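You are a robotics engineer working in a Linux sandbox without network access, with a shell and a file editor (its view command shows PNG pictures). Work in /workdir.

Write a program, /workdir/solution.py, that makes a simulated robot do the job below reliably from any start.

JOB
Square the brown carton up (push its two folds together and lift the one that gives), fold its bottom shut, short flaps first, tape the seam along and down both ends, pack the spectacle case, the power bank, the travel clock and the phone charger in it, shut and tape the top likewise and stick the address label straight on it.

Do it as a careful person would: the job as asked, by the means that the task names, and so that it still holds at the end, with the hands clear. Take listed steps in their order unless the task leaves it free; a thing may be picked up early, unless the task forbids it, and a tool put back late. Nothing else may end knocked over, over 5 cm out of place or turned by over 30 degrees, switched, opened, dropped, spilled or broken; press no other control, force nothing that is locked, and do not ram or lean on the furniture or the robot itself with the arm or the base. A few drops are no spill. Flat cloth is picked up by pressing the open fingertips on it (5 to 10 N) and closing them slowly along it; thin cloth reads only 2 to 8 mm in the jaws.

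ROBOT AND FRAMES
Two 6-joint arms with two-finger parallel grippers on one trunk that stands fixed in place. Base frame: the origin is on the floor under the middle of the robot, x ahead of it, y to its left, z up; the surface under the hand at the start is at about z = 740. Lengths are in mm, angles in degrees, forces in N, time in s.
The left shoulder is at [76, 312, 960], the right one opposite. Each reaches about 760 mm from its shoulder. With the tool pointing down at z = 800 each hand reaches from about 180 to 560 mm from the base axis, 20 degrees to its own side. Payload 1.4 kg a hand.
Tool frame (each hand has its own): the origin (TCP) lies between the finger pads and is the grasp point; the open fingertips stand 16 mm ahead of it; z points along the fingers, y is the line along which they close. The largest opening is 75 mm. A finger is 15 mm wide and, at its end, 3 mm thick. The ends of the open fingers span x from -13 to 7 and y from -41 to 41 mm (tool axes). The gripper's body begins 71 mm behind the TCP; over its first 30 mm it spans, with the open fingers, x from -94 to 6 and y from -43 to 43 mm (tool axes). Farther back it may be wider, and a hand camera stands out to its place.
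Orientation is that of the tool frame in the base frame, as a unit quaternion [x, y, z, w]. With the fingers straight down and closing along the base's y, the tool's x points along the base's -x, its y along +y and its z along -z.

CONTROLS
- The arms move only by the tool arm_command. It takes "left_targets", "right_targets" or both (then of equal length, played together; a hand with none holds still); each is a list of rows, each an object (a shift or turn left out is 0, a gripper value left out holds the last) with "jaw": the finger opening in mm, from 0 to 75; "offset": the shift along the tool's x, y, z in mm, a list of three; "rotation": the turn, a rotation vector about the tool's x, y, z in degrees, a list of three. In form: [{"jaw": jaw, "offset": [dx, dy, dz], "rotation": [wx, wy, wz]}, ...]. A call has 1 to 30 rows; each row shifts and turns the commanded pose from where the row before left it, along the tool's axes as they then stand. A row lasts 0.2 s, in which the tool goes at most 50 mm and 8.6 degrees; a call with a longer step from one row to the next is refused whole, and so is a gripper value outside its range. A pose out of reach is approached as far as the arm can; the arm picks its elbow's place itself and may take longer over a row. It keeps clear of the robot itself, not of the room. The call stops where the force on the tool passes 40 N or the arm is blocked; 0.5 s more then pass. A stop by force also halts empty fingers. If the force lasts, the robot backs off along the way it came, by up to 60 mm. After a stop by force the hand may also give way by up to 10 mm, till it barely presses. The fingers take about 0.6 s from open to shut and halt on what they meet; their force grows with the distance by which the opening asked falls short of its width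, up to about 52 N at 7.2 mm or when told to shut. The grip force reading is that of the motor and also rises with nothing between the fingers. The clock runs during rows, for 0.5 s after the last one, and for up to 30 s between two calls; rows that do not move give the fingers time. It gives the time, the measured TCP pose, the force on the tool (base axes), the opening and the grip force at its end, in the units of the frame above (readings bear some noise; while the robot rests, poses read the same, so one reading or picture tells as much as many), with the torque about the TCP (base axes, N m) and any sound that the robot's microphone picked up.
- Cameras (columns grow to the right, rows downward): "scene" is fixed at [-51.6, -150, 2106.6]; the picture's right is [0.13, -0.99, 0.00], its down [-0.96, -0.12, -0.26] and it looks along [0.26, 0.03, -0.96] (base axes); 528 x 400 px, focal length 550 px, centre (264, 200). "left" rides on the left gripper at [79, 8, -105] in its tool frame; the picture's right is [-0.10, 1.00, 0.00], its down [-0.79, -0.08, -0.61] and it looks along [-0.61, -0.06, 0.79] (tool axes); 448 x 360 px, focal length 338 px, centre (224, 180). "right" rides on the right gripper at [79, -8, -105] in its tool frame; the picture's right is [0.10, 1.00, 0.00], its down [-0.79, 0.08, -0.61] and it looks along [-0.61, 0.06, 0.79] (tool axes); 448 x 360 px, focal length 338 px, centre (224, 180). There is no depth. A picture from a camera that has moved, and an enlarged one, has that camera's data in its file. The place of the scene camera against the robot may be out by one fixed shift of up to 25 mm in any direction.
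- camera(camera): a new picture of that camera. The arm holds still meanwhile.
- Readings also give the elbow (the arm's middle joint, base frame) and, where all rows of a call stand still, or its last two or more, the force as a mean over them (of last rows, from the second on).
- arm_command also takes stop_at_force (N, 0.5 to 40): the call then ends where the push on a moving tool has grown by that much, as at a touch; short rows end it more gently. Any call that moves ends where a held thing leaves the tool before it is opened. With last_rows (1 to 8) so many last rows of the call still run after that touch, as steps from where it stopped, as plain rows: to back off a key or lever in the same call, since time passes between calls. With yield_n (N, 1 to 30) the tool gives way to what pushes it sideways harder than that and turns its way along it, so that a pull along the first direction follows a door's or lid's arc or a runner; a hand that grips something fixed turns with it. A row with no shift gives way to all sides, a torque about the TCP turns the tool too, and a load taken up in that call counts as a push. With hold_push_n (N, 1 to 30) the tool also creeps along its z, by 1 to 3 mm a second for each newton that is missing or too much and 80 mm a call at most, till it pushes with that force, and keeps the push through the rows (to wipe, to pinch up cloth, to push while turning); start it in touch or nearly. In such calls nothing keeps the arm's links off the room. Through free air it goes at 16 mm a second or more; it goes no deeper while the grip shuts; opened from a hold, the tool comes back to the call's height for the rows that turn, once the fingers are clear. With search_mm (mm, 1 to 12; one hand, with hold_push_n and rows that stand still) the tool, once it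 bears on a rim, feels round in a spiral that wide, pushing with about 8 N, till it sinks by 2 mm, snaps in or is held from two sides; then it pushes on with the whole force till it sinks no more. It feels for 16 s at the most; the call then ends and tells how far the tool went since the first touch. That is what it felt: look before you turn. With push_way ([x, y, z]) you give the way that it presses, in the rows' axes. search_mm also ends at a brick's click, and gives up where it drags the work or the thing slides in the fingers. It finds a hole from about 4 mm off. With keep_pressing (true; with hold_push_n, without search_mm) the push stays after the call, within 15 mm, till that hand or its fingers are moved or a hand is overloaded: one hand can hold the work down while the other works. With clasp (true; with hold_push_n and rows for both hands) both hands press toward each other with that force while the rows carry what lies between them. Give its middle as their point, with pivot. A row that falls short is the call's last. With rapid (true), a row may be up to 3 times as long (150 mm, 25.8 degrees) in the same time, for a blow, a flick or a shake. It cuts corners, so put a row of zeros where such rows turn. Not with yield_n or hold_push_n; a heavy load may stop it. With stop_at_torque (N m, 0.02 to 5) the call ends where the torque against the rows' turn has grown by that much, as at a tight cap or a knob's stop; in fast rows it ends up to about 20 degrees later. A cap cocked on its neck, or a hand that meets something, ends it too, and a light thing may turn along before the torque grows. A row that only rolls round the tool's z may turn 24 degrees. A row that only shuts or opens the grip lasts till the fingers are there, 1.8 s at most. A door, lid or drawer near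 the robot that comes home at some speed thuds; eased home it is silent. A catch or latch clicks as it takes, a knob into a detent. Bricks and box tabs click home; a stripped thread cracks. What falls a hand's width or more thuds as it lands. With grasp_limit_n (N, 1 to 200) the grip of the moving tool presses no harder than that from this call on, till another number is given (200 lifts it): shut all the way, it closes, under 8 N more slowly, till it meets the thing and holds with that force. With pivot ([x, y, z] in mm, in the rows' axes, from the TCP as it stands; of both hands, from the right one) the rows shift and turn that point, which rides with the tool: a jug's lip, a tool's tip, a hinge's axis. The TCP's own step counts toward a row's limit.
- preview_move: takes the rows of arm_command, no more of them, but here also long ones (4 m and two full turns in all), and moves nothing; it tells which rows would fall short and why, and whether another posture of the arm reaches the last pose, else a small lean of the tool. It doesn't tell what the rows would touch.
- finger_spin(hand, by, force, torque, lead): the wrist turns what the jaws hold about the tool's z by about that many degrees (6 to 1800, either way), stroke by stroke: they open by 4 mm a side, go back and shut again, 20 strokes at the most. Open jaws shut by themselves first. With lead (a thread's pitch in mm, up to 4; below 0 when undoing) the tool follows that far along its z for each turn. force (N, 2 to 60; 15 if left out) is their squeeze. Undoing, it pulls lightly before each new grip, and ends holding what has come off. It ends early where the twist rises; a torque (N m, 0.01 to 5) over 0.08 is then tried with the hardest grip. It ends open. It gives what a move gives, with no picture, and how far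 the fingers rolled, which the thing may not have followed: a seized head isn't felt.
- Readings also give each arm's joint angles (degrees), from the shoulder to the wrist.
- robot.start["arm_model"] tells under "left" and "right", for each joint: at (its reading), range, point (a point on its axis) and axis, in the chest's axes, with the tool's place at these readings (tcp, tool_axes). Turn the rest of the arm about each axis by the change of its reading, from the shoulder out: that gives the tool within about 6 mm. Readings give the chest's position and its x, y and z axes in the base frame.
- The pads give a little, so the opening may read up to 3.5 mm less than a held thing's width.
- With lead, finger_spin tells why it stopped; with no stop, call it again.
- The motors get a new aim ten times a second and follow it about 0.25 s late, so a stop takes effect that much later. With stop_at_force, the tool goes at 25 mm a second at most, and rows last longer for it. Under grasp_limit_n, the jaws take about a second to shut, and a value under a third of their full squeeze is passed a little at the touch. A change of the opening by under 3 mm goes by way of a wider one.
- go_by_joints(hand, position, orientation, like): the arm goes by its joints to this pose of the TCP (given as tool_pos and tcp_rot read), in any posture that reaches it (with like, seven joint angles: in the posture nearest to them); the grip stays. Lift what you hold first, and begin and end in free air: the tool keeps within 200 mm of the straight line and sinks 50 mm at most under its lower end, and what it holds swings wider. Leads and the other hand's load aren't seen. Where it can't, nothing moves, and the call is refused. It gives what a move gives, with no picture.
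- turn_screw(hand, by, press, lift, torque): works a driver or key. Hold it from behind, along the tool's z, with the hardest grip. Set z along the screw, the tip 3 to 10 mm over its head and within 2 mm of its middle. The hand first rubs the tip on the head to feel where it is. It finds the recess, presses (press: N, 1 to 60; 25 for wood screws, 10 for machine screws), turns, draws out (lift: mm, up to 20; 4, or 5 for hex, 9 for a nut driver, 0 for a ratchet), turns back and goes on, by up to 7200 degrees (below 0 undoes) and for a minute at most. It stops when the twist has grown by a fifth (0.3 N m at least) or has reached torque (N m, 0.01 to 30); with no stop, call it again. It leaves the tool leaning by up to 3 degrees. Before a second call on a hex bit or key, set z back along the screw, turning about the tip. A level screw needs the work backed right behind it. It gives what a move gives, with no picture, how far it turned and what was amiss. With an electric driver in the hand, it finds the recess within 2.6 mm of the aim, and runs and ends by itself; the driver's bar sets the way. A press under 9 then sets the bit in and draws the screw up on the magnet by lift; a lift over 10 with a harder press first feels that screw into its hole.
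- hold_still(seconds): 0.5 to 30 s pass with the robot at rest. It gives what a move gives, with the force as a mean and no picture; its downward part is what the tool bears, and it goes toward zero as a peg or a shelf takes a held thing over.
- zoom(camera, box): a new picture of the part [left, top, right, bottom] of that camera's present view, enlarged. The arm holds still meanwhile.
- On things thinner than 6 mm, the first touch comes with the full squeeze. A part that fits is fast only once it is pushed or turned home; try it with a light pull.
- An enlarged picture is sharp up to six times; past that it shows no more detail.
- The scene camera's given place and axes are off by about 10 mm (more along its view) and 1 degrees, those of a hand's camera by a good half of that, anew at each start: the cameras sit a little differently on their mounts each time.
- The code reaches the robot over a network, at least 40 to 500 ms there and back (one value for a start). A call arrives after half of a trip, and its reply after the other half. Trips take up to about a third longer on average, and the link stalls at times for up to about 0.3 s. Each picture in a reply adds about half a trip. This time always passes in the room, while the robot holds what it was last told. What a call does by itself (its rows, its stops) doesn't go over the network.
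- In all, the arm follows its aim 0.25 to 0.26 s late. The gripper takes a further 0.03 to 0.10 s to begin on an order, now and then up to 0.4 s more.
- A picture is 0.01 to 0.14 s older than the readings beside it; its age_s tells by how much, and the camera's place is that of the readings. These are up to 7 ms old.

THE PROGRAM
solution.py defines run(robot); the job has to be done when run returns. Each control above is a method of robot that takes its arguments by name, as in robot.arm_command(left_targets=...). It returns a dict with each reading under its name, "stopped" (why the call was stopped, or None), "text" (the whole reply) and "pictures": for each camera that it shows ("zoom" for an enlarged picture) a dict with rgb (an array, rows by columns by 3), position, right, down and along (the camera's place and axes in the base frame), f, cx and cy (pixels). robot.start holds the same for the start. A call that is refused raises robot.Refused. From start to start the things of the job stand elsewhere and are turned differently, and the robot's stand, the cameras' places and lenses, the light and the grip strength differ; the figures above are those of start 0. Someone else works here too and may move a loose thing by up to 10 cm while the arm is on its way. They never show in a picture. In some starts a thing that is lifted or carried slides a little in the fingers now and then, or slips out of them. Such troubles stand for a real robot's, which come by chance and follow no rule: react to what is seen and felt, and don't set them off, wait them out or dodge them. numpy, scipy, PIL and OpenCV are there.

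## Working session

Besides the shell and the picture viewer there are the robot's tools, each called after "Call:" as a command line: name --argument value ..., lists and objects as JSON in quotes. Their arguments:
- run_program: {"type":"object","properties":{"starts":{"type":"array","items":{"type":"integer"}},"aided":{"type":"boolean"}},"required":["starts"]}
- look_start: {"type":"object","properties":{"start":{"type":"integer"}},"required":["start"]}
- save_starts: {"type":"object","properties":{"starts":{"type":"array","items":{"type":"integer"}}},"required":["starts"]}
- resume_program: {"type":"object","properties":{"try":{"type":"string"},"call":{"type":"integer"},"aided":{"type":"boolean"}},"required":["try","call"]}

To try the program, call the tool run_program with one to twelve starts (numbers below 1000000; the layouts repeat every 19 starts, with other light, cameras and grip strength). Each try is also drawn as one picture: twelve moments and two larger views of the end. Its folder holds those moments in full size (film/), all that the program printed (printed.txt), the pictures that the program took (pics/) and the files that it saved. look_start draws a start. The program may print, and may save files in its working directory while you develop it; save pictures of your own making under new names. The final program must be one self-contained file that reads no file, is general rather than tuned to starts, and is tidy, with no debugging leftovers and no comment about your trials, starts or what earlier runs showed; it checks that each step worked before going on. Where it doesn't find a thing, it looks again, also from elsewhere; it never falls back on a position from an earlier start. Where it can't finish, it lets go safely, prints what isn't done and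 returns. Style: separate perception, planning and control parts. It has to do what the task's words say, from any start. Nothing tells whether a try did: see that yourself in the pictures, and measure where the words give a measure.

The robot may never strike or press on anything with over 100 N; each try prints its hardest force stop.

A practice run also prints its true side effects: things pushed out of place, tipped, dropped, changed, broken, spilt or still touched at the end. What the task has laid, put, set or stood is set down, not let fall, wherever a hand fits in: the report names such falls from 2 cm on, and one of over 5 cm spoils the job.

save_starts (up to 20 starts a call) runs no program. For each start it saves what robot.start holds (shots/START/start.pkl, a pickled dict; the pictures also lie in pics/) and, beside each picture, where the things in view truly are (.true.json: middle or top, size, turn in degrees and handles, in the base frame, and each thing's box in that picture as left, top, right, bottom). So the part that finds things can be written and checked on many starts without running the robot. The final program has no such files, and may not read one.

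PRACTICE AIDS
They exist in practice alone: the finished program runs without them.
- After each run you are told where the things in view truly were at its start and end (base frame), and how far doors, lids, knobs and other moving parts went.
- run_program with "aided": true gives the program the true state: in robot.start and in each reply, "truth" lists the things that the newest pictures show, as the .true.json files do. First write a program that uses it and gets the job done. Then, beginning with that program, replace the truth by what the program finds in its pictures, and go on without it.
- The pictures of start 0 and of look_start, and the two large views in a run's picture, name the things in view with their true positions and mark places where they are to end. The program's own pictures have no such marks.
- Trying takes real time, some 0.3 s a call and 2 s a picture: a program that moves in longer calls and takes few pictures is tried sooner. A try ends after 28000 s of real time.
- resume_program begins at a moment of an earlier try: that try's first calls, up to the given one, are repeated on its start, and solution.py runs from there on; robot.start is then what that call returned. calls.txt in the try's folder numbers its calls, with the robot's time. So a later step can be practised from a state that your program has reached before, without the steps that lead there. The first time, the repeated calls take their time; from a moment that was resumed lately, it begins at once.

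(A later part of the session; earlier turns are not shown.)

View /workdir/v/m1.png

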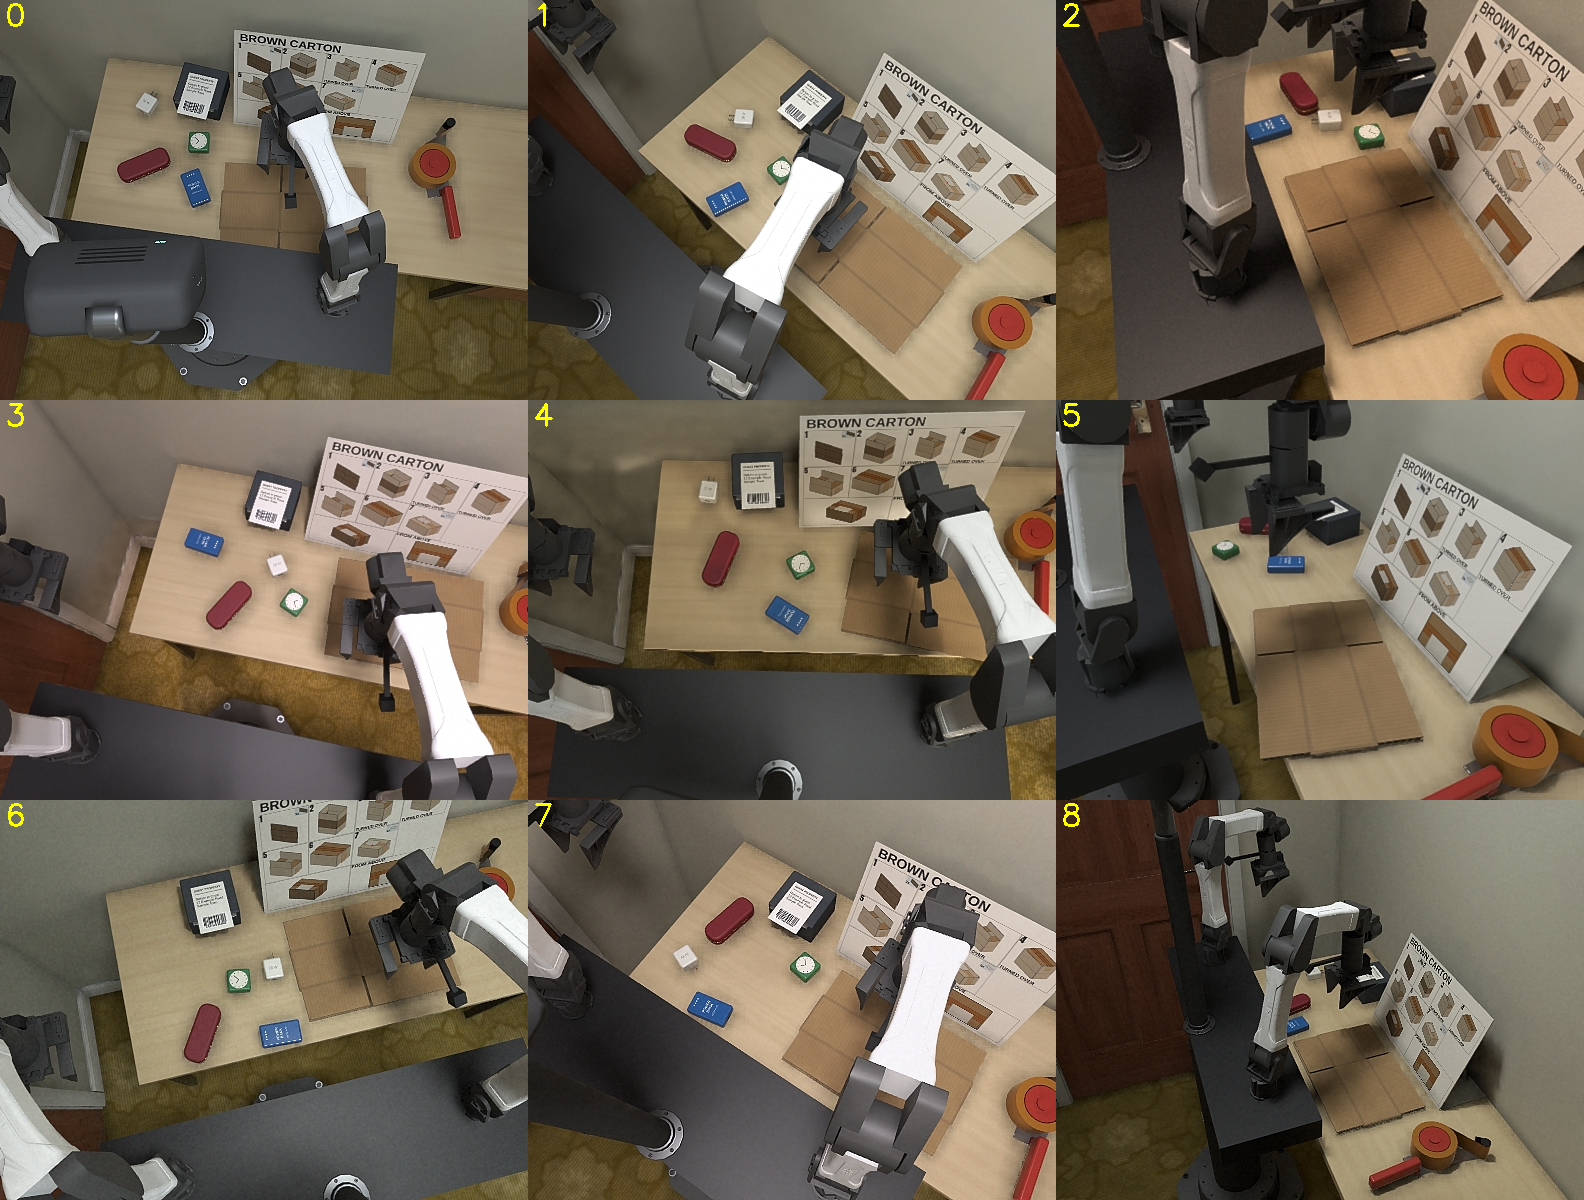

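View /workdir/v/m2.png

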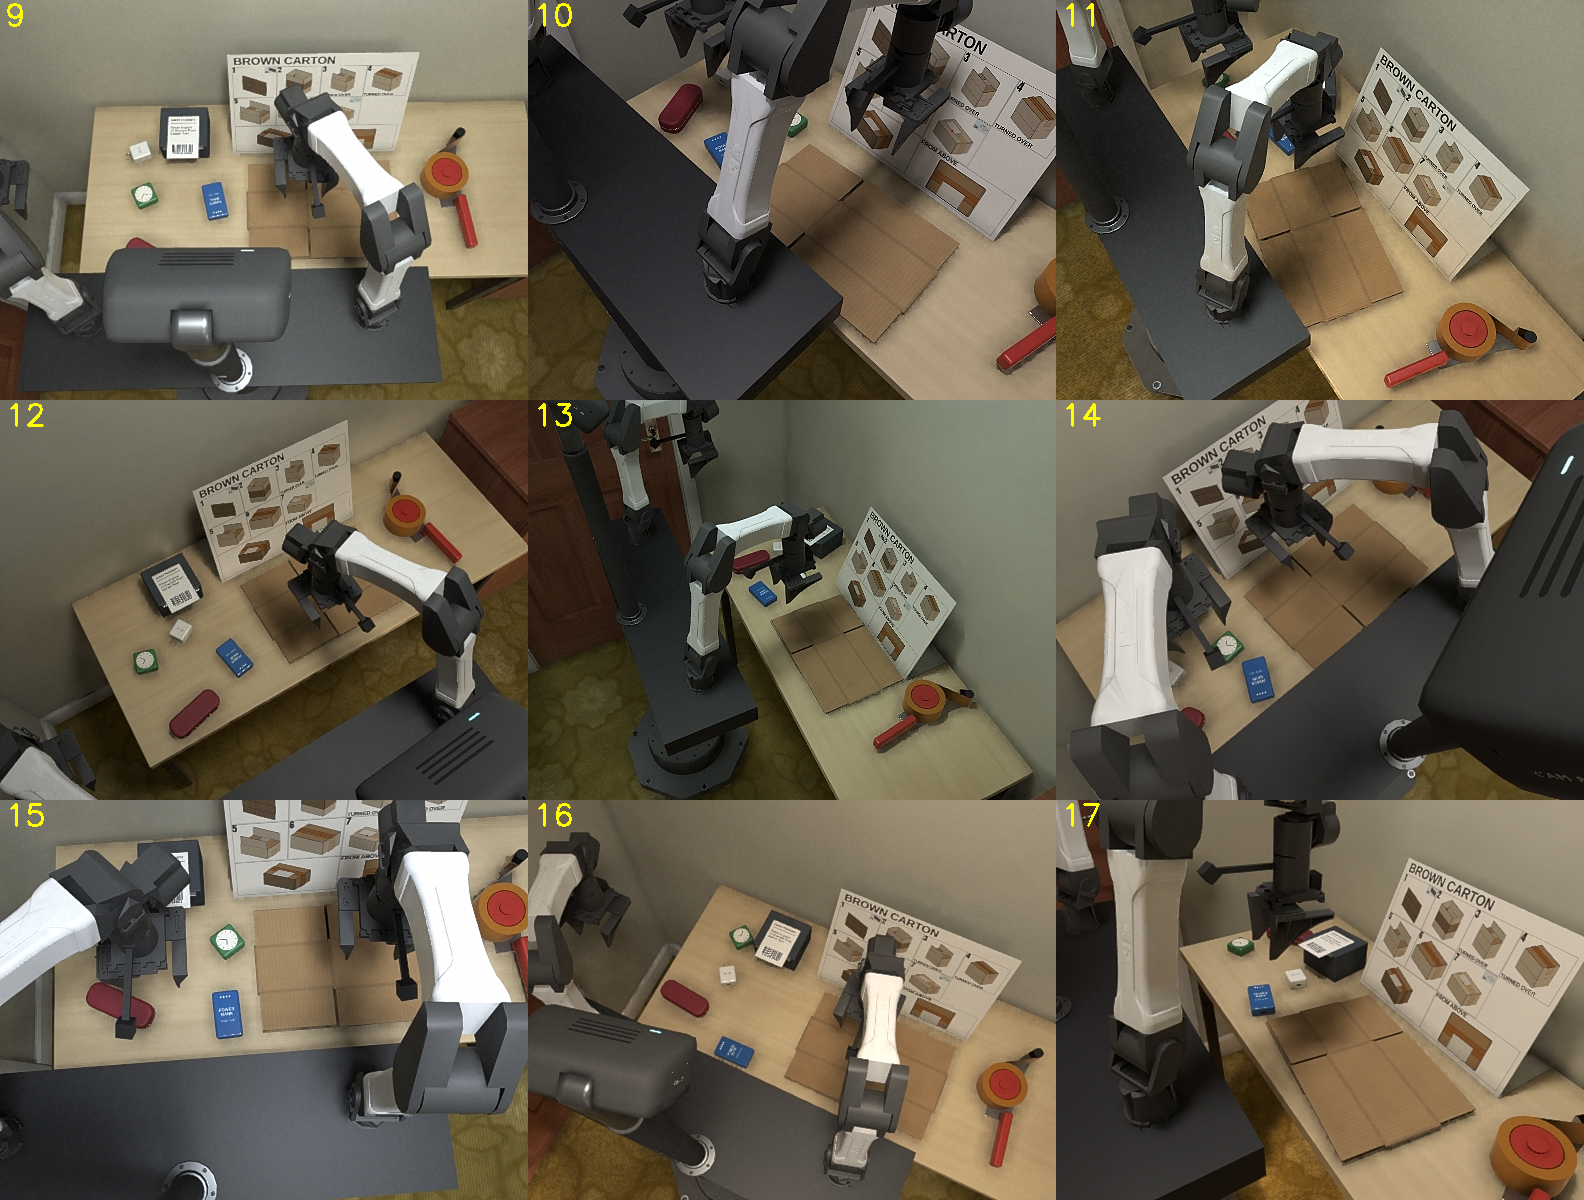

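```bash
cd /workdir; cat > solution.py <<'EOF'
import numpy as np, json
def proj(p,X):
    d=np.array(X,float)-p['position']
    z=d@p['along']
    return p['cx']+p['f']*(d@p['right'])/z, p['cy']+p['f']*(d@p['down'])/z
def run(robot):
    p=robot.start['pictures']['scene']
    print([a for a in dir(robot) if not a.startswith('_')])
    r=robot.go_by_joints(hand='right',position=[100,-620,1050],orientation=[0.707,0.707,0,0][:0]+[-0.707,0.707,0,0][:0]+[0.707,0.707,0,0])
    print(r['text'])
    r=robot.camera(camera='scene')
    print(json.dumps(r.get('truth'),indent=0).replace('\n',' '))
    for t in r['truth']['things'] if isinstance(r['truth'],dict) else r['truth']:
        if t['name'] in('carton leaflet','red tape gun','label feeder','address label'):
            b=t['box']
            z=robot.zoom(camera='scene',box=[max(0,b[0]-5),max(0,b[1]-5),min(528,b[2]+5),min(400,b[3]+5)])
            print(z['text'], z['pictures']['zoom']['rgb'].shape)
            if t['name']=='carton leaflet':
                mx=(b[0]+b[2])//2; my=(b[1]+b[3])//2
                for bb in ([b[0],b[1],mx+5,my+5],[mx-5,b[1],b[2],my+5],[b[0],my-5,mx+5,b[3]],[mx-5,my-5,b[2],b[3]]):
                    robot.zoom(camera='scene',box=bb)
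    r=robot.arm_command(right_targets=[{'offset':[0,0,-10]}])
    print(r['text'], r.keys(), r['pictures'].keys())
EOF
```

```text
(no output)
```

Call:
run_program --starts '[9]' --aided true

```text
start 9: the program crashed; ended at 0 s after 1 calls; force stops 0; side effects: none; picture: runs/003_start9/film.png
truly, at the start (base frame, mm): spectacle case middle [219.0, 194.0, 757.0], turned 149.0 degrees; brown carton inside top [295.0, -145.0, 818.0], turned -90.0 degrees; power bank middle [363.0, 45.0, 751.0], turned 102.0 degrees; travel clock middle [380.0, 220.0, 753.0], turned 115.0 degrees; phone charger middle [497.0, 243.0, 754.0], turned 21.0 degrees; address label middle [510.0, 120.0, 815.0], turned -90.0 degrees; brown carton left bottom flap middle [255.0, -110.0, 748.0], turned to 0.0 degrees (shut 90.0, open 0.0); brown carton left wall middle [340.0, -110.0, 748.0], turned to 2.0 degrees (shut 90.0, open 0.0); brown carton front bottom flap middle [251.0, -145.0, 742.0], turned to 0.0 degrees (shut 90.0, open 0.0); brown carton left top flap middle [425.0, -110.0, 748.0], turned to 0.0 degrees (shut 90.0, open 0.0); brown carton back wall middle [340.0, -295.0, 751.0], turned to 178.0 degrees (shut 90.0, open 0.0); brown carton back bottom flap middle [251.0, -295.0, 751.0], turned to 0.0 degrees (shut 90.0, open 0.0); brown carton front top flap middle [429.0, -145.0, 742.0], turned to 0.0 degrees (shut 90.0, open 0.0); brown carton back top flap middle [429.0, -295.0, 751.0], turned to 0.0 degrees (shut 90.0, open 0.0); carton leaflet middle [569.0, -210.0, 883.0], turned -90.0 degrees; label feeder middle [536.0, 120.0, 777.0], turned -90.0 degrees
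truly, at the end (base frame, mm): spectacle case middle [219.0, 194.0, 757.0], turned 149.0 degrees; brown carton inside top [295.0, -145.0, 818.0], turned -90.0 degrees; power bank middle [363.0, 45.0, 751.0], turned 102.0 degrees; travel clock middle [380.0, 220.0, 753.0], turned 115.0 degrees; phone charger middle [497.0, 243.0, 754.0], turned 21.0 degrees; address label middle [510.0, 120.0, 815.0], turned -90.0 degrees; brown carton left bottom flap middle [255.0, -110.0, 748.0], turned to 0.0 degrees (shut 90.0, open 0.0); brown carton left wall middle [340.0, -110.0, 748.0], turned to 2.0 degrees (shut 90.0, open 0.0); brown carton front bottom flap middle [251.0, -145.0, 742.0], turned to 0.0 degrees (shut 90.0, open 0.0); brown carton left top flap middle [425.0, -110.0, 748.0], turned to 0.0 degrees (shut 90.0, open 0.0); brown carton back wall middle [340.0, -295.0, 751.0], turned to 178.0 degrees (shut 90.0, open 0.0); brown carton back bottom flap middle [251.0, -295.0, 751.0], turned to 0.0 degrees (shut 90.0, open 0.0); brown carton front top flap middle [429.0, -145.0, 742.0], turned to 0.0 degrees (shut 90.0, open 0.0); brown carton back top flap middle [429.0, -295.0, 751.0], turned to 0.0 degrees (shut 90.0, open 0.0); carton leaflet middle [569.0, -210.0, 883.0], turned -90.0 degrees; label feeder middle [536.0, 120.0, 777.0], turned -90.0 degrees
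truly, parts that move: brown carton left bottom flap turns from 90 (shut) to 0 (open) degrees: 0 at the start, 0 to 0 on the way, 0 at the end; brown carton left wall turns from 90 (shut) to 0 (open) degrees: 2 at the start, 2 to 2 on the way, 2 at the end; brown carton front bottom flap turns from 90 (shut) to 0 (open) degrees: 0 at the start, 0 to 0 on the way, 0 at the end; brown carton left top flap turns from 90 (shut) to 0 (open) degrees: 0 at the start, 0 to 0 on the way, 0 at the end; brown carton back wall turns from 90 (shut) to 0 (open) degrees: 178 at the start, 178 to 178 on the way, 178 at the end; brown carton back bottom flap turns from 90 (shut) to 0 (open) degrees: 0 at the start, 0 to 0 on the way, 0 at the end; brown carton front top flap turns from 90 (shut) to 0 (open) degrees: 0 at the start, 0 to 0 on the way, 0 at the end; brown carton back top flap turns from 90 (shut) to 0 (open) degrees: 0 at the start, 0 to 0 on the way, 0 at the end
['Refused', 'start']
Traceback (most recent call last):
  File "solution.py", line 9, in run
    r=robot.go_by_joints(hand='right',position=[100,-620,1050],orientation=[0.707,0.707,0,0][:0]+[-0.707,0.707,0,0][:0]+[0.707,0.707,0,0])
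Refused: it found no way there; nothing moved
```

```bash
cd /workdir; mkdir -p dev; cat > dev/k0.py <<'EOF'
import pickle, numpy as np
from scipy.spatial.transform import Rotation as Rot
np.set_printoptions(precision=3,suppress=True,linewidth=150)
for s in (0,5,10):
  d=pickle.load(open(f'/workdir/shots/{s}/start.pkl','rb'))
  for h in ('left','right'):
    m=d['arm_model'][h]
    idx=[0,1,3,4,5,6]
    P=np.array(m['point'])[idx]; A=np.array(m['axis'])[idx]; q=np.array(m['at'])[idx]
    tcp=np.array(m['tcp']); R=np.array(m['tool_axes']).T
    q0=np.array([0,0,90,0,90,0.])
    for i in range(6):
        r=Rot.from_rotvec(A[i]/np.linalg.norm(A[i])*np.radians(q0[i]-q[i])).as_matrix()
        P[i+1:]=(P[i+1:]-P[i])@r.T+P[i]; A[i+1:]=A[i+1:]@r.T; tcp=r@(tcp-P[i])+P[i]; R=r@R
    print(s,h); print(np.hstack([P,A])); print(tcp,R.T.ravel())
EOF
python3 dev/k0.py; python3 -c "import mujoco; print(mujoco.__version__)"; ls runs/003_start9 runs/003_start9/*/; cat runs/003_start9/calls.txt
```

```text
0 left
[[ 60.    300.    -40.9     0.      0.     -1.   ]
 [ 80.006 300.031   0.     -0.      1.      0.   ]
 [ 80.039 299.984 263.986  -0.      1.     -0.   ]
 [325.027 299.972 323.982  -0.      1.     -0.   ]
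 [399.021 300.025 363.441  -0.      0.      1.   ]
 [434.338 300.006 323.974  -1.     -0.      0.   ]]
[565.365 300.044 279.995] [ 0.  0. -1.  0.  1.  0.  1.  0. -0.]
0 right
[[  60.    -300.     -40.9      0.       0.       1.   ]
 [  79.991 -299.945    0.       0.       1.       0.   ]
 [  79.993 -299.936  264.026    0.       1.      -0.   ]
 [ 324.946 -300.     324.05     0.       1.      -0.   ]
 [ 398.943 -299.981  363.583    0.      -0.      -1.   ]
 [ 434.248 -300.044  324.142    1.      -0.       0.   ]]
[ 565.328 -300.013  280.067] [ 0.  0. -1.  0.  1.  0.  1. -0.  0.]
5 left
[[ 60.    300.    -40.9     0.      0.     -1.   ]
 [ 79.946 299.965   0.      0.      1.      0.   ]
 [ 80.019 299.938 264.021   0.      1.     -0.   ]
 [325.001 299.978 324.035   0.      1.     -0.   ]
 [399.007 299.945 363.5    -0.      0.      1.   ]
 [434.306 299.918 324.049  -1.      0.      0.   ]]
[565.366 299.952 279.967] [-0. -0. -1. -0.  1. -0.  1. -0. -0.]
5 right
[[  60.    -300.     -40.9      0.       0.       1.   ]
 [  79.961 -299.955    0.      -0.       1.       0.   ]
 [  79.988 -300.018  263.963   -0.       1.       0.   ]
 [ 324.925 -299.993  324.022   -0.       1.       0.   ]
 [ 398.967 -299.973  363.604   -0.      -0.      -1.   ]
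 [ 434.232 -299.943  324.102    1.       0.      -0.   ]]
[ 565.272 -299.946  280.095] [-0. -0. -1. -0.  1.  0.  1.  0. -0.]
10 left
[[ 60.    300.    -40.9     0.      0.     -1.   ]
 [ 79.948 299.981   0.     -0.      1.      0.   ]
 [ 79.995 299.965 264.01   -0.      1.      0.   ]
 [324.995 299.943 324.005  -0.      1.      0.   ]
 [398.956 300.055 363.511  -0.     -0.      1.   ]
 [434.2   299.985 323.996  -1.      0.     -0.   ]]
[565.292 300.029 280.052] [ 0.  0. -1.  0.  1.  0.  1. -0.  0.]
10 right
[[  60.    -300.     -40.9      0.       0.       1.   ]
 [  80.004 -299.939    0.       0.       1.       0.   ]
 [  80.022 -299.999  264.031    0.       1.       0.   ]
 [ 325.005 -300.003  324.033    0.       1.       0.   ]
 [ 398.972 -299.977  363.481    0.      -0.      -1.   ]
 [ 434.313 -300.039  324.05     1.      -0.       0.   ]]
[ 565.3   -300.036  279.991] [ 0. -0. -1.  0.  1. -0.  1. -0.  0.]
3.10.0
runs/003_start9:
film
film.png
pics
printed.txt
solution.py

runs/003_start9/film/:
00_0s.png
01_0s.png
02_0s.png
03_0s.png
04_0s.png
05_0s.png
06_0s.png
07_0s.png
08_0s.png
09_0s.png
10_0s.png
11_0s.png

runs/003_start9/pics/:
000_left.json
000_left.png
000_right.json
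000_right.png
000_scene.json
000_scene.pngcat: runs/003_start9/calls.txt: No such file or directory
```

View /workdir/runs/003_start9/film.png

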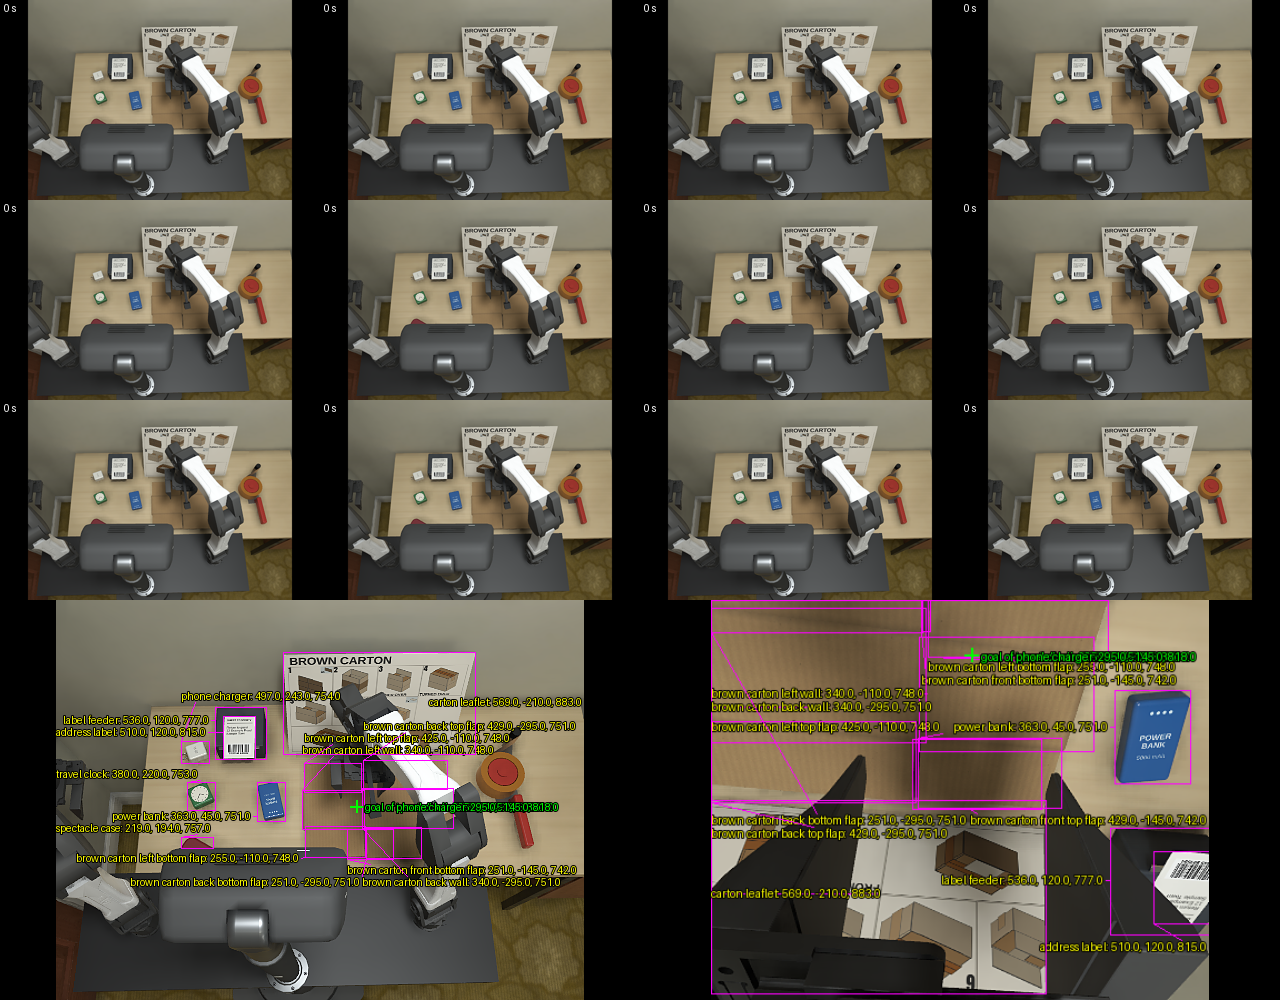

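```bash
cd /workdir; cat > dev/kin.py <<'EOF'
import numpy as np
from scipy.spatial.transform import Rotation as Rot
SIDE={'left':1,'right':-1}
LIM=np.array([[-148,173],[-88,118],[2,175],[-88,88],[2,178],[-118,118]],float)
def rx(a): a=np.radians(a); c,s=np.cos(a),np.sin(a); return np.array([[1,0,0],[0,c,-s],[0,s,c]])
def ry(a): a=np.radians(a); c,s=np.cos(a),np.sin(a); return np.array([[c,0,s],[0,1,0],[-s,0,c]])
def rz(a): a=np.radians(a); c,s=np.cos(a),np.sin(a); return np.array([[c,-s,0],[s,c,0],[0,0,1]])
R0=np.array([[0,0,1],[0,1,0],[-1,0,0.]])
DOWN=np.diag([-1.,1,-1])
L2=np.hypot(245,60); A2=np.degrees(np.arctan2(60,245))
def unit(v): v=np.asarray(v,float); return v/np.linalg.norm(v)
def frame(z,x):
    z=unit(z); x=np.asarray(x,float); x=unit(x-z*(x@z)); return np.column_stack([x,np.cross(z,x),z])
def fk(h,q):
    s=SIDE[h]; b=np.array([60,300*s,960.]); R=rz(-s*q[0])
    sh=b+R@[20,0,0]; R=R@ry(q[1]); el=sh+R@[0,0,264]; R=R@ry(q[2]-90); w0=el+R@[245,0,60]
    R=R@ry(q[3]); w=w0+R@[74,0,0]; R=R@rz(s*(q[4]-90))@rx(-s*q[5])@R0
    return w+R@[44,0,166.3],R,(sh,el,w0,w)
def ik(h,p,R):
    s=SIDE[h]; w=np.asarray(p,float)-R@[44,0,166.3]-[60,300*s,960]
    az=np.degrees(np.arctan2(w[1],w[0])); M=rz(-az)@R@R0.T; z=M[:,0]
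    b=np.degrees(np.arcsin(np.clip(z[1],-1,1))); a=np.degrees(np.arctan2(-z[2],z[0]))
    if a<-120:a+=360
    N=rz(-b)@ry(-a)@M; roll=np.degrees(np.arctan2(N[2,1],N[1,1]))
    r=np.hypot(w[0],w[1])-20-74*np.cos(np.radians(a)); hh=w[2]+74*np.sin(np.radians(a)); d=np.hypot(r,hh)
    c=(d*d-264**2-L2**2)/(2*264*L2)
    if abs(c)>1: return None
    bend=np.arccos(c); q2=np.degrees(np.arctan2(r,hh)-np.arctan2(L2*np.sin(bend),264+L2*np.cos(bend)))
    q3=np.degrees(bend)+A2
    return np.array([-s*az,q2,q3,a-q2-(q3-90),90+s*b,-s*roll])
def margin(h,p,R):
    q=ik(h,p,R)
    if q is None: return -99
    return min((q-LIM[:,0]).min(),(LIM[:,1]-q).min(),q[2]-A2-5)
EOF
cat > dev/t.py <<'EOF'
from kin import *; import pickle
np.set_printoptions(precision=2,suppress=True)
d=pickle.load(open('/workdir/shots/0/start.pkl','rb'))
for h in SIDE:
    q=np.delete(d[h+'_joint angles'],2); p,R,_=fk(h,q); print(p,d[h+'_tool_pos'],ik(h,p,R),q)
EOF
cd dev; python3 t.py; cd ..
cat > solution.py <<'EOF'
import sys,os; sys.path.insert(0,'/workdir/dev')
from kin import *
import json
np.set_printoptions(precision=1,suppress=True,linewidth=150)
def run(robot):
    print(os.getcwd())
    p,R,_=fk('right',[-80,0,85,80,90,0])
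    r=robot.go_by_joints(hand='right',position=p.tolist(),orientation=Rot.from_matrix(R).as_quat().tolist())
    print(p,r['text'])
    r=robot.camera(camera='scene')
    print(json.dumps(r.get('truth'))[:300])
    for t in r['truth']['things'] if isinstance(r['truth'],dict) else r['truth']:
        if t['name'] in('carton leaflet','red tape gun','label feeder'):
            b=t['box']; print(t)
            z=robot.zoom(camera='scene',box=[max(0,b[0]-5),max(0,b[1]-5),min(528,b[2]+5),min(400,b[3]+5)])
            print(z['text'], z['pictures']['zoom']['rgb'].shape)
            if t['name']=='carton leaflet':
                mx=(b[0]+b[2])//2; my=(b[1]+b[3])//2
                for bb in ([b[0],b[1],mx+5,my+5],[mx-5,b[1],b[2],my+5],[b[0],my-5,mx+5,b[3]],[mx-5,my-5,b[2],b[3]]):
                    robot.zoom(camera='scene',box=bb)
    robot.zoom(camera='scene',box=[380,120,520,255])
    for i in range(4):
        r=robot.arm_command(right_targets=[{'offset':[0,0,0]}])
        print(r['right_tool_pos'],r['right_force'],r['clock'])
    for i in range(4):
        r=robot.arm_command(right_targets=[{'offset':[0,0,-10]}])
        print(r['right_tool_pos'],r['right_force'],r['clock'])
    for i in range(4):
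        r=robot.arm_command(right_targets=[{'offset':[0,0,10]}])
        print(r['right_tool_pos'],r['right_force'],r['clock'])
    print(r['text'], r.keys(), r['pictures'].keys())
    print(robot.preview_move(right_targets=[{'offset':[0,0,10]},{'offset':[0,0,700]}]))
EOF
```

```text
[326.79 523.56 956.06] [327.3, 523.0, 956.3] [-35.4  24.1  80.7  74.5  90.8 -35.2] [-35.4  24.1  80.7  74.5  90.8 -35.2]
[ 293.26 -157.79 1023.11] [293.3, -157.9, 1022.6] [26.9  9.2 84.8 85.8 89.5 26.8] [26.9  9.2 84.8 85.8 89.5 26.8]
```

Call:
run_program --starts '[9]' --aided true

```text
start 9: the program crashed; ended at 2 s after 2 calls; force stops 0; side effects: none; picture: runs/004_start9/film.png
truly, at the start (base frame, mm): spectacle case middle [219.0, 194.0, 757.0], turned 149.0 degrees; brown carton inside top [295.0, -145.0, 818.0], turned -90.0 degrees; power bank middle [363.0, 45.0, 751.0], turned 102.0 degrees; travel clock middle [380.0, 220.0, 753.0], turned 115.0 degrees; phone charger middle [497.0, 243.0, 754.0], turned 21.0 degrees; address label middle [510.0, 120.0, 815.0], turned -90.0 degrees; brown carton left bottom flap middle [255.0, -110.0, 748.0], turned to 0.0 degrees (shut 90.0, open 0.0); brown carton left wall middle [340.0, -110.0, 748.0], turned to 2.0 degrees (shut 90.0, open 0.0); brown carton front bottom flap middle [251.0, -145.0, 742.0], turned to 0.0 degrees (shut 90.0, open 0.0); brown carton left top flap middle [425.0, -110.0, 748.0], turned to 0.0 degrees (shut 90.0, open 0.0); brown carton back wall middle [340.0, -295.0, 751.0], turned to 178.0 degrees (shut 90.0, open 0.0); brown carton back bottom flap middle [251.0, -295.0, 751.0], turned to 0.0 degrees (shut 90.0, open 0.0); brown carton front top flap middle [429.0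, -145.0, 742.0], turned to 0.0 degrees (shut 90.0, open 0.0); brown carton back top flap middle [429.0, -295.0, 751.0], turned to 0.0 degrees (shut 90.0, open 0.0); carton leaflet middle [569.0, -210.0, 883.0], turned -90.0 degrees; label feeder middle [536.0, 120.0, 777.0], turned -90.0 degrees
truly, at the end (base frame, mm): spectacle case middle [219.0, 194.0, 757.0], turned 149.0 degrees; brown carton inside top [295.0, -145.0, 818.0], turned -90.0 degrees; power bank middle [363.0, 45.0, 751.0], turned 102.0 degrees; travel clock middle [380.0, 220.0, 753.0], turned 115.0 degrees; phone charger middle [497.0, 243.0, 754.0], turned 21.0 degrees; address label middle [510.0, 120.0, 815.0], turned -90.0 degrees; red tape gun middle [378.0, -543.0, 769.0], turned 5.0 degrees; brown carton back bottom flap middle [251.0, -295.0, 751.0], turned to 0.0 degrees (shut 90.0, open 0.0)
truly, parts that move: brown carton left bottom flap turns from 90 (shut) to 0 (open) degrees: 0 at the start, 0 to 0 on the way, 0 at the end; brown carton left wall turns from 90 (shut) to 0 (open) degrees: 2 at the start, 2 to 2 on the way, 2 at the end; brown carton front bottom flap turns from 90 (shut) to 0 (open) degrees: 0 at the start, 0 to 0 on the way, 0 at the end; brown carton left top flap turns from 90 (shut) to 0 (open) degrees: 0 at the start, 0 to 0 on the way, 0 at the end; brown carton back wall turns from 90 (shut) to 0 (open) degrees: 178 at the start, 178 to 178 on the way, 178 at the end; brown carton back bottom flap turns from 90 (shut) to 0 (open) degrees: 0 at the start, 0 to 0 on the way, 0 at the end; brown carton front top flap turns from 90 (shut) to 0 (open) degrees: 0 at the start, 0 to 0 on the way, 0 at the end; brown carton back top flap turns from 90 (shut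) to 0 (open) degrees: 0 at the start, 0 to 0 on the way, 0 at the end
/workdir/runs/004_start9
[ 108.4 -574.3 1061.6] clock: 2.0
left_tool_pos: [265.9, 461.2, 953.3]
left_tcp_rot: [-0.002, 1.0, 0.006, -0.002]
left_force: [0.6, -0.5, -0.9]
left_moment: [0.0, 0.02, -0.03]
left_width: 74.9
left_grip_force: 0.1
left_joint angles: [-32.4, 5.7, 0.0, 104.7, 69.4, 90.7, -32.3]
left_elbow: [98.9, 325.0, 1222.9]
right_tool_pos: [108.0, -575.7, 1056.3]
right_tcp_rot: [0.639, 0.759, -0.082, 0.091]
right_force: [1.9, 3.1, -4.8]
right_moment: [-0.09, 0.03, -0.15]
right_width: 74.9
right_grip_force: 0.1
right_joint angles: [-79.8, 0.8, 0.0, 85.4, 79.7, 90.5, 0.2]
right_elbow: [64.1, -323.0, 1224.0]
chest position: [0.0, -0.0, 960.2]
chest axes: [[1.0, -0.0001, 0.0], [0.0001, 1.0, 0.0], [0.0, 0.0, 1.0]]
[{"name": "spectacle case", "centre": [219.0, 194.0, 757.0], "size": [52.0, 135.0, 34.0], "yaw": 149.0, "tilt": 0, "foot_top_z": [740.0, 774.0]}, {"name": "brown carton inside", "top": [295.0, -145.0, 818.0], "size": [208.0, 138.0], "yaw": -90.0}, {"name": "power bank", "centre": [363.0, 45.0, 751.0
Traceback (most recent call last):
  File "solution.py", line 14, in run
    b=t['box']; print(t)
      ~^^^^^^^
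KeyError: 'box'
```

```bash
cd /workdir; cat > solution.py <<'EOF'
import sys,os; sys.path.insert(0,'/workdir/dev')
from kin import *
import json
np.set_printoptions(precision=1,suppress=True,linewidth=150)
CAMP={'left':np.array([79,8,-105.]),'right':np.array([79,-8,-105.])}
def run(robot):
    def gj(h,p,R):
        print('ik',ik(h,p,R))
        try: return robot.go_by_joints(hand=h,position=list(map(float,p)),orientation=Rot.from_matrix(R).as_quat().tolist())
        except robot.Refused as e: print(e)
    p,R,_=fk('right',[-120,0,85,80,90,0])
    gj('right',p,R)
    r=robot.camera(camera='scene')
    for bb in ([224,45,325,115],[320,45,422,115],[224,90,325,160],[315,90,415,160],[385,120,525,255],[140,95,230,170],[240,150,410,270]):
        z=robot.zoom(camera='scene',box=bb)
    print(z['text'], z['pictures']['zoom']['rgb'].shape)
    for i in range(3):
        r=robot.arm_command(right_targets=[{'offset':[0,0,0]}])
        print(r['right_tool_pos'],r['right_force'],r['clock'])
    for i in range(4):
        r=robot.arm_command(right_targets=[{'offset':[0,0,-10]}])
        print(r['right_tool_pos'],r['right_force'],r['clock'])
    for i in range(4):
        r=robot.arm_command(right_targets=[{'offset':[0,0,10]}])
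        print(r['right_tool_pos'],r['right_force'],r['clock'])
    print(r.keys(), r['pictures'].keys())
    print(robot.preview_move(right_targets=[{'offset':[0,0,10]},{'offset':[0,0,700]}])['text'])
    # look at the gun
    for pos,R in (([330,-540,950],ry(35)@DOWN),([330,-540,860],DOWN),([330,-420,830],rz(-60)@DOWN),([300,-680,830],rz(40)@DOWN),([270,-470,800],rz(60)@ry(-20)@DOWN)):
        gj('right',pos,R); r=robot.camera(camera='right')
    gj('right',[330,-440,960],DOWN)
    print([t for t in r['truth'] if 'tape' in t['name']])
EOF
```

```text
(no output)
```

Call:
run_program --starts '[9]' --aided true

```text
start 9: the program ran to its end; ended at 24 s after 32 calls; force stops 0; side effects: none; picture: runs/005_start9/film.png
truly, at the start (base frame, mm): spectacle case middle [219.0, 194.0, 757.0], turned 149.0 degrees; brown carton inside top [295.0, -145.0, 818.0], turned -90.0 degrees; power bank middle [363.0, 45.0, 751.0], turned 102.0 degrees; travel clock middle [380.0, 220.0, 753.0], turned 115.0 degrees; phone charger middle [497.0, 243.0, 754.0], turned 21.0 degrees; address label middle [510.0, 120.0, 815.0], turned -90.0 degrees; brown carton left bottom flap middle [255.0, -110.0, 748.0], turned to 0.0 degrees (shut 90.0, open 0.0); brown carton left wall middle [340.0, -110.0, 748.0], turned to 2.0 degrees (shut 90.0, open 0.0); brown carton front bottom flap middle [251.0, -145.0, 742.0], turned to 0.0 degrees (shut 90.0, open 0.0); brown carton left top flap middle [425.0, -110.0, 748.0], turned to 0.0 degrees (shut 90.0, open 0.0); brown carton back wall middle [340.0, -295.0, 751.0], turned to 178.0 degrees (shut 90.0, open 0.0); brown carton back bottom flap middle [251.0, -295.0, 751.0], turned to 0.0 degrees (shut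 90.0, open 0.0); brown carton front top flap middle [429.0, -145.0, 742.0], turned to 0.0 degrees (shut 90.0, open 0.0); brown carton back top flap middle [429.0, -295.0, 751.0], turned to 0.0 degrees (shut 90.0, open 0.0); carton leaflet middle [569.0, -210.0, 883.0], turned -90.0 degrees; label feeder middle [536.0, 120.0, 777.0], turned -90.0 degrees
truly, at the end (base frame, mm): brown carton middle [340.0, -145.0, 742.0], turned -90.0 degrees; spectacle case middle [219.0, 194.0, 757.0], turned 149.0 degrees; brown carton inside top [295.0, -145.0, 818.0], turned -90.0 degrees; power bank middle [363.0, 45.0, 751.0], turned 102.0 degrees; travel clock middle [380.0, 220.0, 753.0], turned 115.0 degrees; phone charger middle [497.0, 243.0, 754.0], turned 21.0 degrees; address label middle [510.0, 120.0, 815.0], turned -90.0 degrees; red tape gun middle [378.0, -543.0, 769.0], turned 5.0 degrees; brown carton right wall middle [340.0, -330.0, 744.0], turned to 2.0 degrees (shut 90.0, open 0.0); brown carton back wall middle [340.0, -295.0, 751.0], turned to 178.0 degrees (shut 90.0, open 0.0); brown carton right top flap middle [425.0, -330.0, 744.0], turned to -0.0 degrees (shut 90.0, open 0.0); brown carton back bottom flap middle [251.0, -295.0, 751.0], turned to 0.0 degrees (shut 90.0, open 0.0); brown carton back top flap middle [429.0, -295.0, 751.0], turned to 0.0 degrees (shut 90.0, open 0.0); carton leaflet middle [569.0, -210.0, 883.0], turned -90.0 degrees; brown carton front bottom flap middle [251.0, -145.0, 742.0], turned to 0.0 degrees (shut 90.0, open 0.0); brown carton front top flap middle [429.0, -145.0, 742.0], turned to 0.0 degrees (shut 90.0, open 0.0)
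truly, parts that move: brown carton left bottom flap turns from 90 (shut) to 0 (open) degrees: 0 at the start, 0 to 0 on the way, 0 at the end; brown carton left wall turns from 90 (shut) to 0 (open) degrees: 2 at the start, 2 to 2 on the way, 2 at the end; brown carton front bottom flap turns from 90 (shut) to 0 (open) degrees: 0 at the start, 0 to 0 on the way, 0 at the end; brown carton left top flap turns from 90 (shut) to 0 (open) degrees: 0 at the start, 0 to 0 on the way, 0 at the end; brown carton back wall turns from 90 (shut) to 0 (open) degrees: 178 at the start, 178 to 178 on the way, 178 at the end; brown carton back bottom flap turns from 90 (shut) to 0 (open) degrees: 0 at the start, 0 to 0 on the way, 0 at the end; brown carton front top flap turns from 90 (shut) to 0 (open) degrees: 0 at the start, 0 to 0 on the way, 0 at the end; brown carton back top flap turns from 90 (shut) to 0 (open) degrees: 0 at the start, 0 to 0 on the way, 0 at the end
ik [-120.    0.   85.   80.   90.    0.]
3.11 times; it has an f, cx and cy of its own (400, 528, 3)
[-79.9, -542.4, 1061.0] [-1.5, -3.3, 2.8] 5.6
[-79.9, -542.4, 1061.0] [-1.5, -2.7, 2.6] 6.5
[-79.9, -542.4, 1061.0] [-1.3, -3.5, 2.8] 7.4
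[-78.9, -539.2, 1066.2] [0.9, 0.3, -3.3] 8.3
[-77.2, -537.0, 1077.6] [1.4, 0.7, -1.8] 9.2
[-75.3, -534.2, 1089.4] [1.8, 2.3, -4.9] 10.1
[-74.9, -533.1, 1092.5] [2.0, 0.8, -2.4] 10.9
[-76.3, -535.5, 1084.9] [-1.5, -4.4, 4.2] 11.8
[-78.0, -538.3, 1073.7] [-3.8, -5.7, 5.0] 12.7
[-79.2, -540.6, 1064.1] [-1.8, -3.0, 2.6] 13.6
[-80.4, -543.2, 1054.3] [-2.3, -2.5, 4.2] 14.6
dict_keys(['stopped', 'text', 'clock', 'left_tool_pos', 'left_tcp_rot', 'left_force', 'left_moment', 'left_width', 'left_grip_force', 'left_joint angles', 'left_elbow', 'right_tool_pos', 'right_tcp_rot', 'right_force', 'right_moment', 'right_width', 'right_grip_force', 'right_joint angles', 'right_elbow', "right joints allow a turn about the tool's z of", 'chest position', 'chest axes', 'truth', 'pictures']) dict_keys([])
right hand would fall short: row 2 (row 2: joint 2 at its end (1 is at the shoulder); short by 47.0 mm and 0.0 degrees; no clear posture reaches the last pose from here)
ik [-30.9  64.9  26.8 119.3 107.1 -26.1]
it found no way there; nothing moved
ik [-37.4  31.4  92.   56.6  90.  -37.4]
ik [-28.4  22.  114.   44.   90.   31.6]
ik [-52.1  44.7  77.   58.4  90.  -92.1]
ik [ -42.2   15.7  130.1   38.6   70.5 -103. ]
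ik [-24.   15.8  91.1  73.1  90.  -24. ]
[{'name': 'red tape gun', 'centre': [378.0, -543.0, 769.0], 'size': [307.0, 125.0, 58.0], 'yaw': 5.0, 'tilt': 0, 'foot_top_z': [740.0, 798.0], 'handles': [[287.0, -568.0, 769.0]]}]
```

```bash
cd /workdir; cat > dev/mont.py <<'EOF'
#!/usr/bin/env python3
"""mont.py out cols scale files..."""
import sys,cv2,numpy as np,os
out,cols,sc=sys.argv[1],int(sys.argv[2]),float(sys.argv[3])
ims=[]
for f in sys.argv[4:]:
    im=cv2.imread(f)
    if im is None: continue
    im=cv2.resize(im,None,fx=sc,fy=sc,interpolation=cv2.INTER_AREA if sc<1 else cv2.INTER_CUBIC)
    cv2.putText(im,os.path.basename(f)[:-4],(3,14),0,.5,(0,255,255),1); ims.append(im)
H=max(i.shape[0] for i in ims);W=max(i.shape[1] for i in ims)
rows=(len(ims)+cols-1)//cols
M=np.zeros((rows*H,cols*W,3),np.uint8)
for k,i in enumerate(ims): M[k//cols*H:k//cols*H+i.shape[0],k%cols*W:k%cols*W+i.shape[1]]=i
cv2.imwrite('/workdir/v/'+out+'.png',M); print(M.shape)
EOF
chmod +x dev/mont.py; ls runs/005_start9/pics/*.png; cat runs/005_start9/calls.txt | head -20; dev/mont.py a 2 1.4 $(ls runs/005_start9/pics/*zoom*.png | head -4);  dev/mont.py b 3 1 $(ls runs/005_start9/pics/*zoom*.png | tail -3) $(ls runs/005_start9/pics/*right.png | tail -4)
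```

```text
runs/005_start9/pics/000_left.png
runs/005_start9/pics/000_right.png
runs/005_start9/pics/000_scene.png
runs/005_start9/pics/002_scene.png
runs/005_start9/pics/003_zoom.png
runs/005_start9/pics/004_zoom.png
runs/005_start9/pics/005_zoom.png
runs/005_start9/pics/006_zoom.png
runs/005_start9/pics/007_zoom.png
runs/005_start9/pics/008_zoom.png
runs/005_start9/pics/009_zoom.png
runs/005_start9/pics/025_right.png
runs/005_start9/pics/027_right.png
runs/005_start9/pics/029_right.png
runs/005_start9/pics/032_right.png
runs/005_start9/pics/034_right.png
1 2.5 s go_by_joints
2 2.7 s camera
3 2.9 s zoom
4 3.2 s zoom
5 3.5 s zoom
6 3.8 s zoom
7 4.1 s zoom
8 4.4 s zoom
9 4.6 s zoom
10 5.6 s arm_command
11 6.5 s arm_command
12 7.4 s arm_command
13 8.3 s arm_command
14 9.2 s arm_command
15 10.1 s arm_command
16 10.9 s arm_command
17 11.8 s arm_command
18 12.7 s arm_command
19 13.6 s arm_command
20 14.6 s arm_command
(1120, 1478, 3)
(1200, 1584, 3)
```

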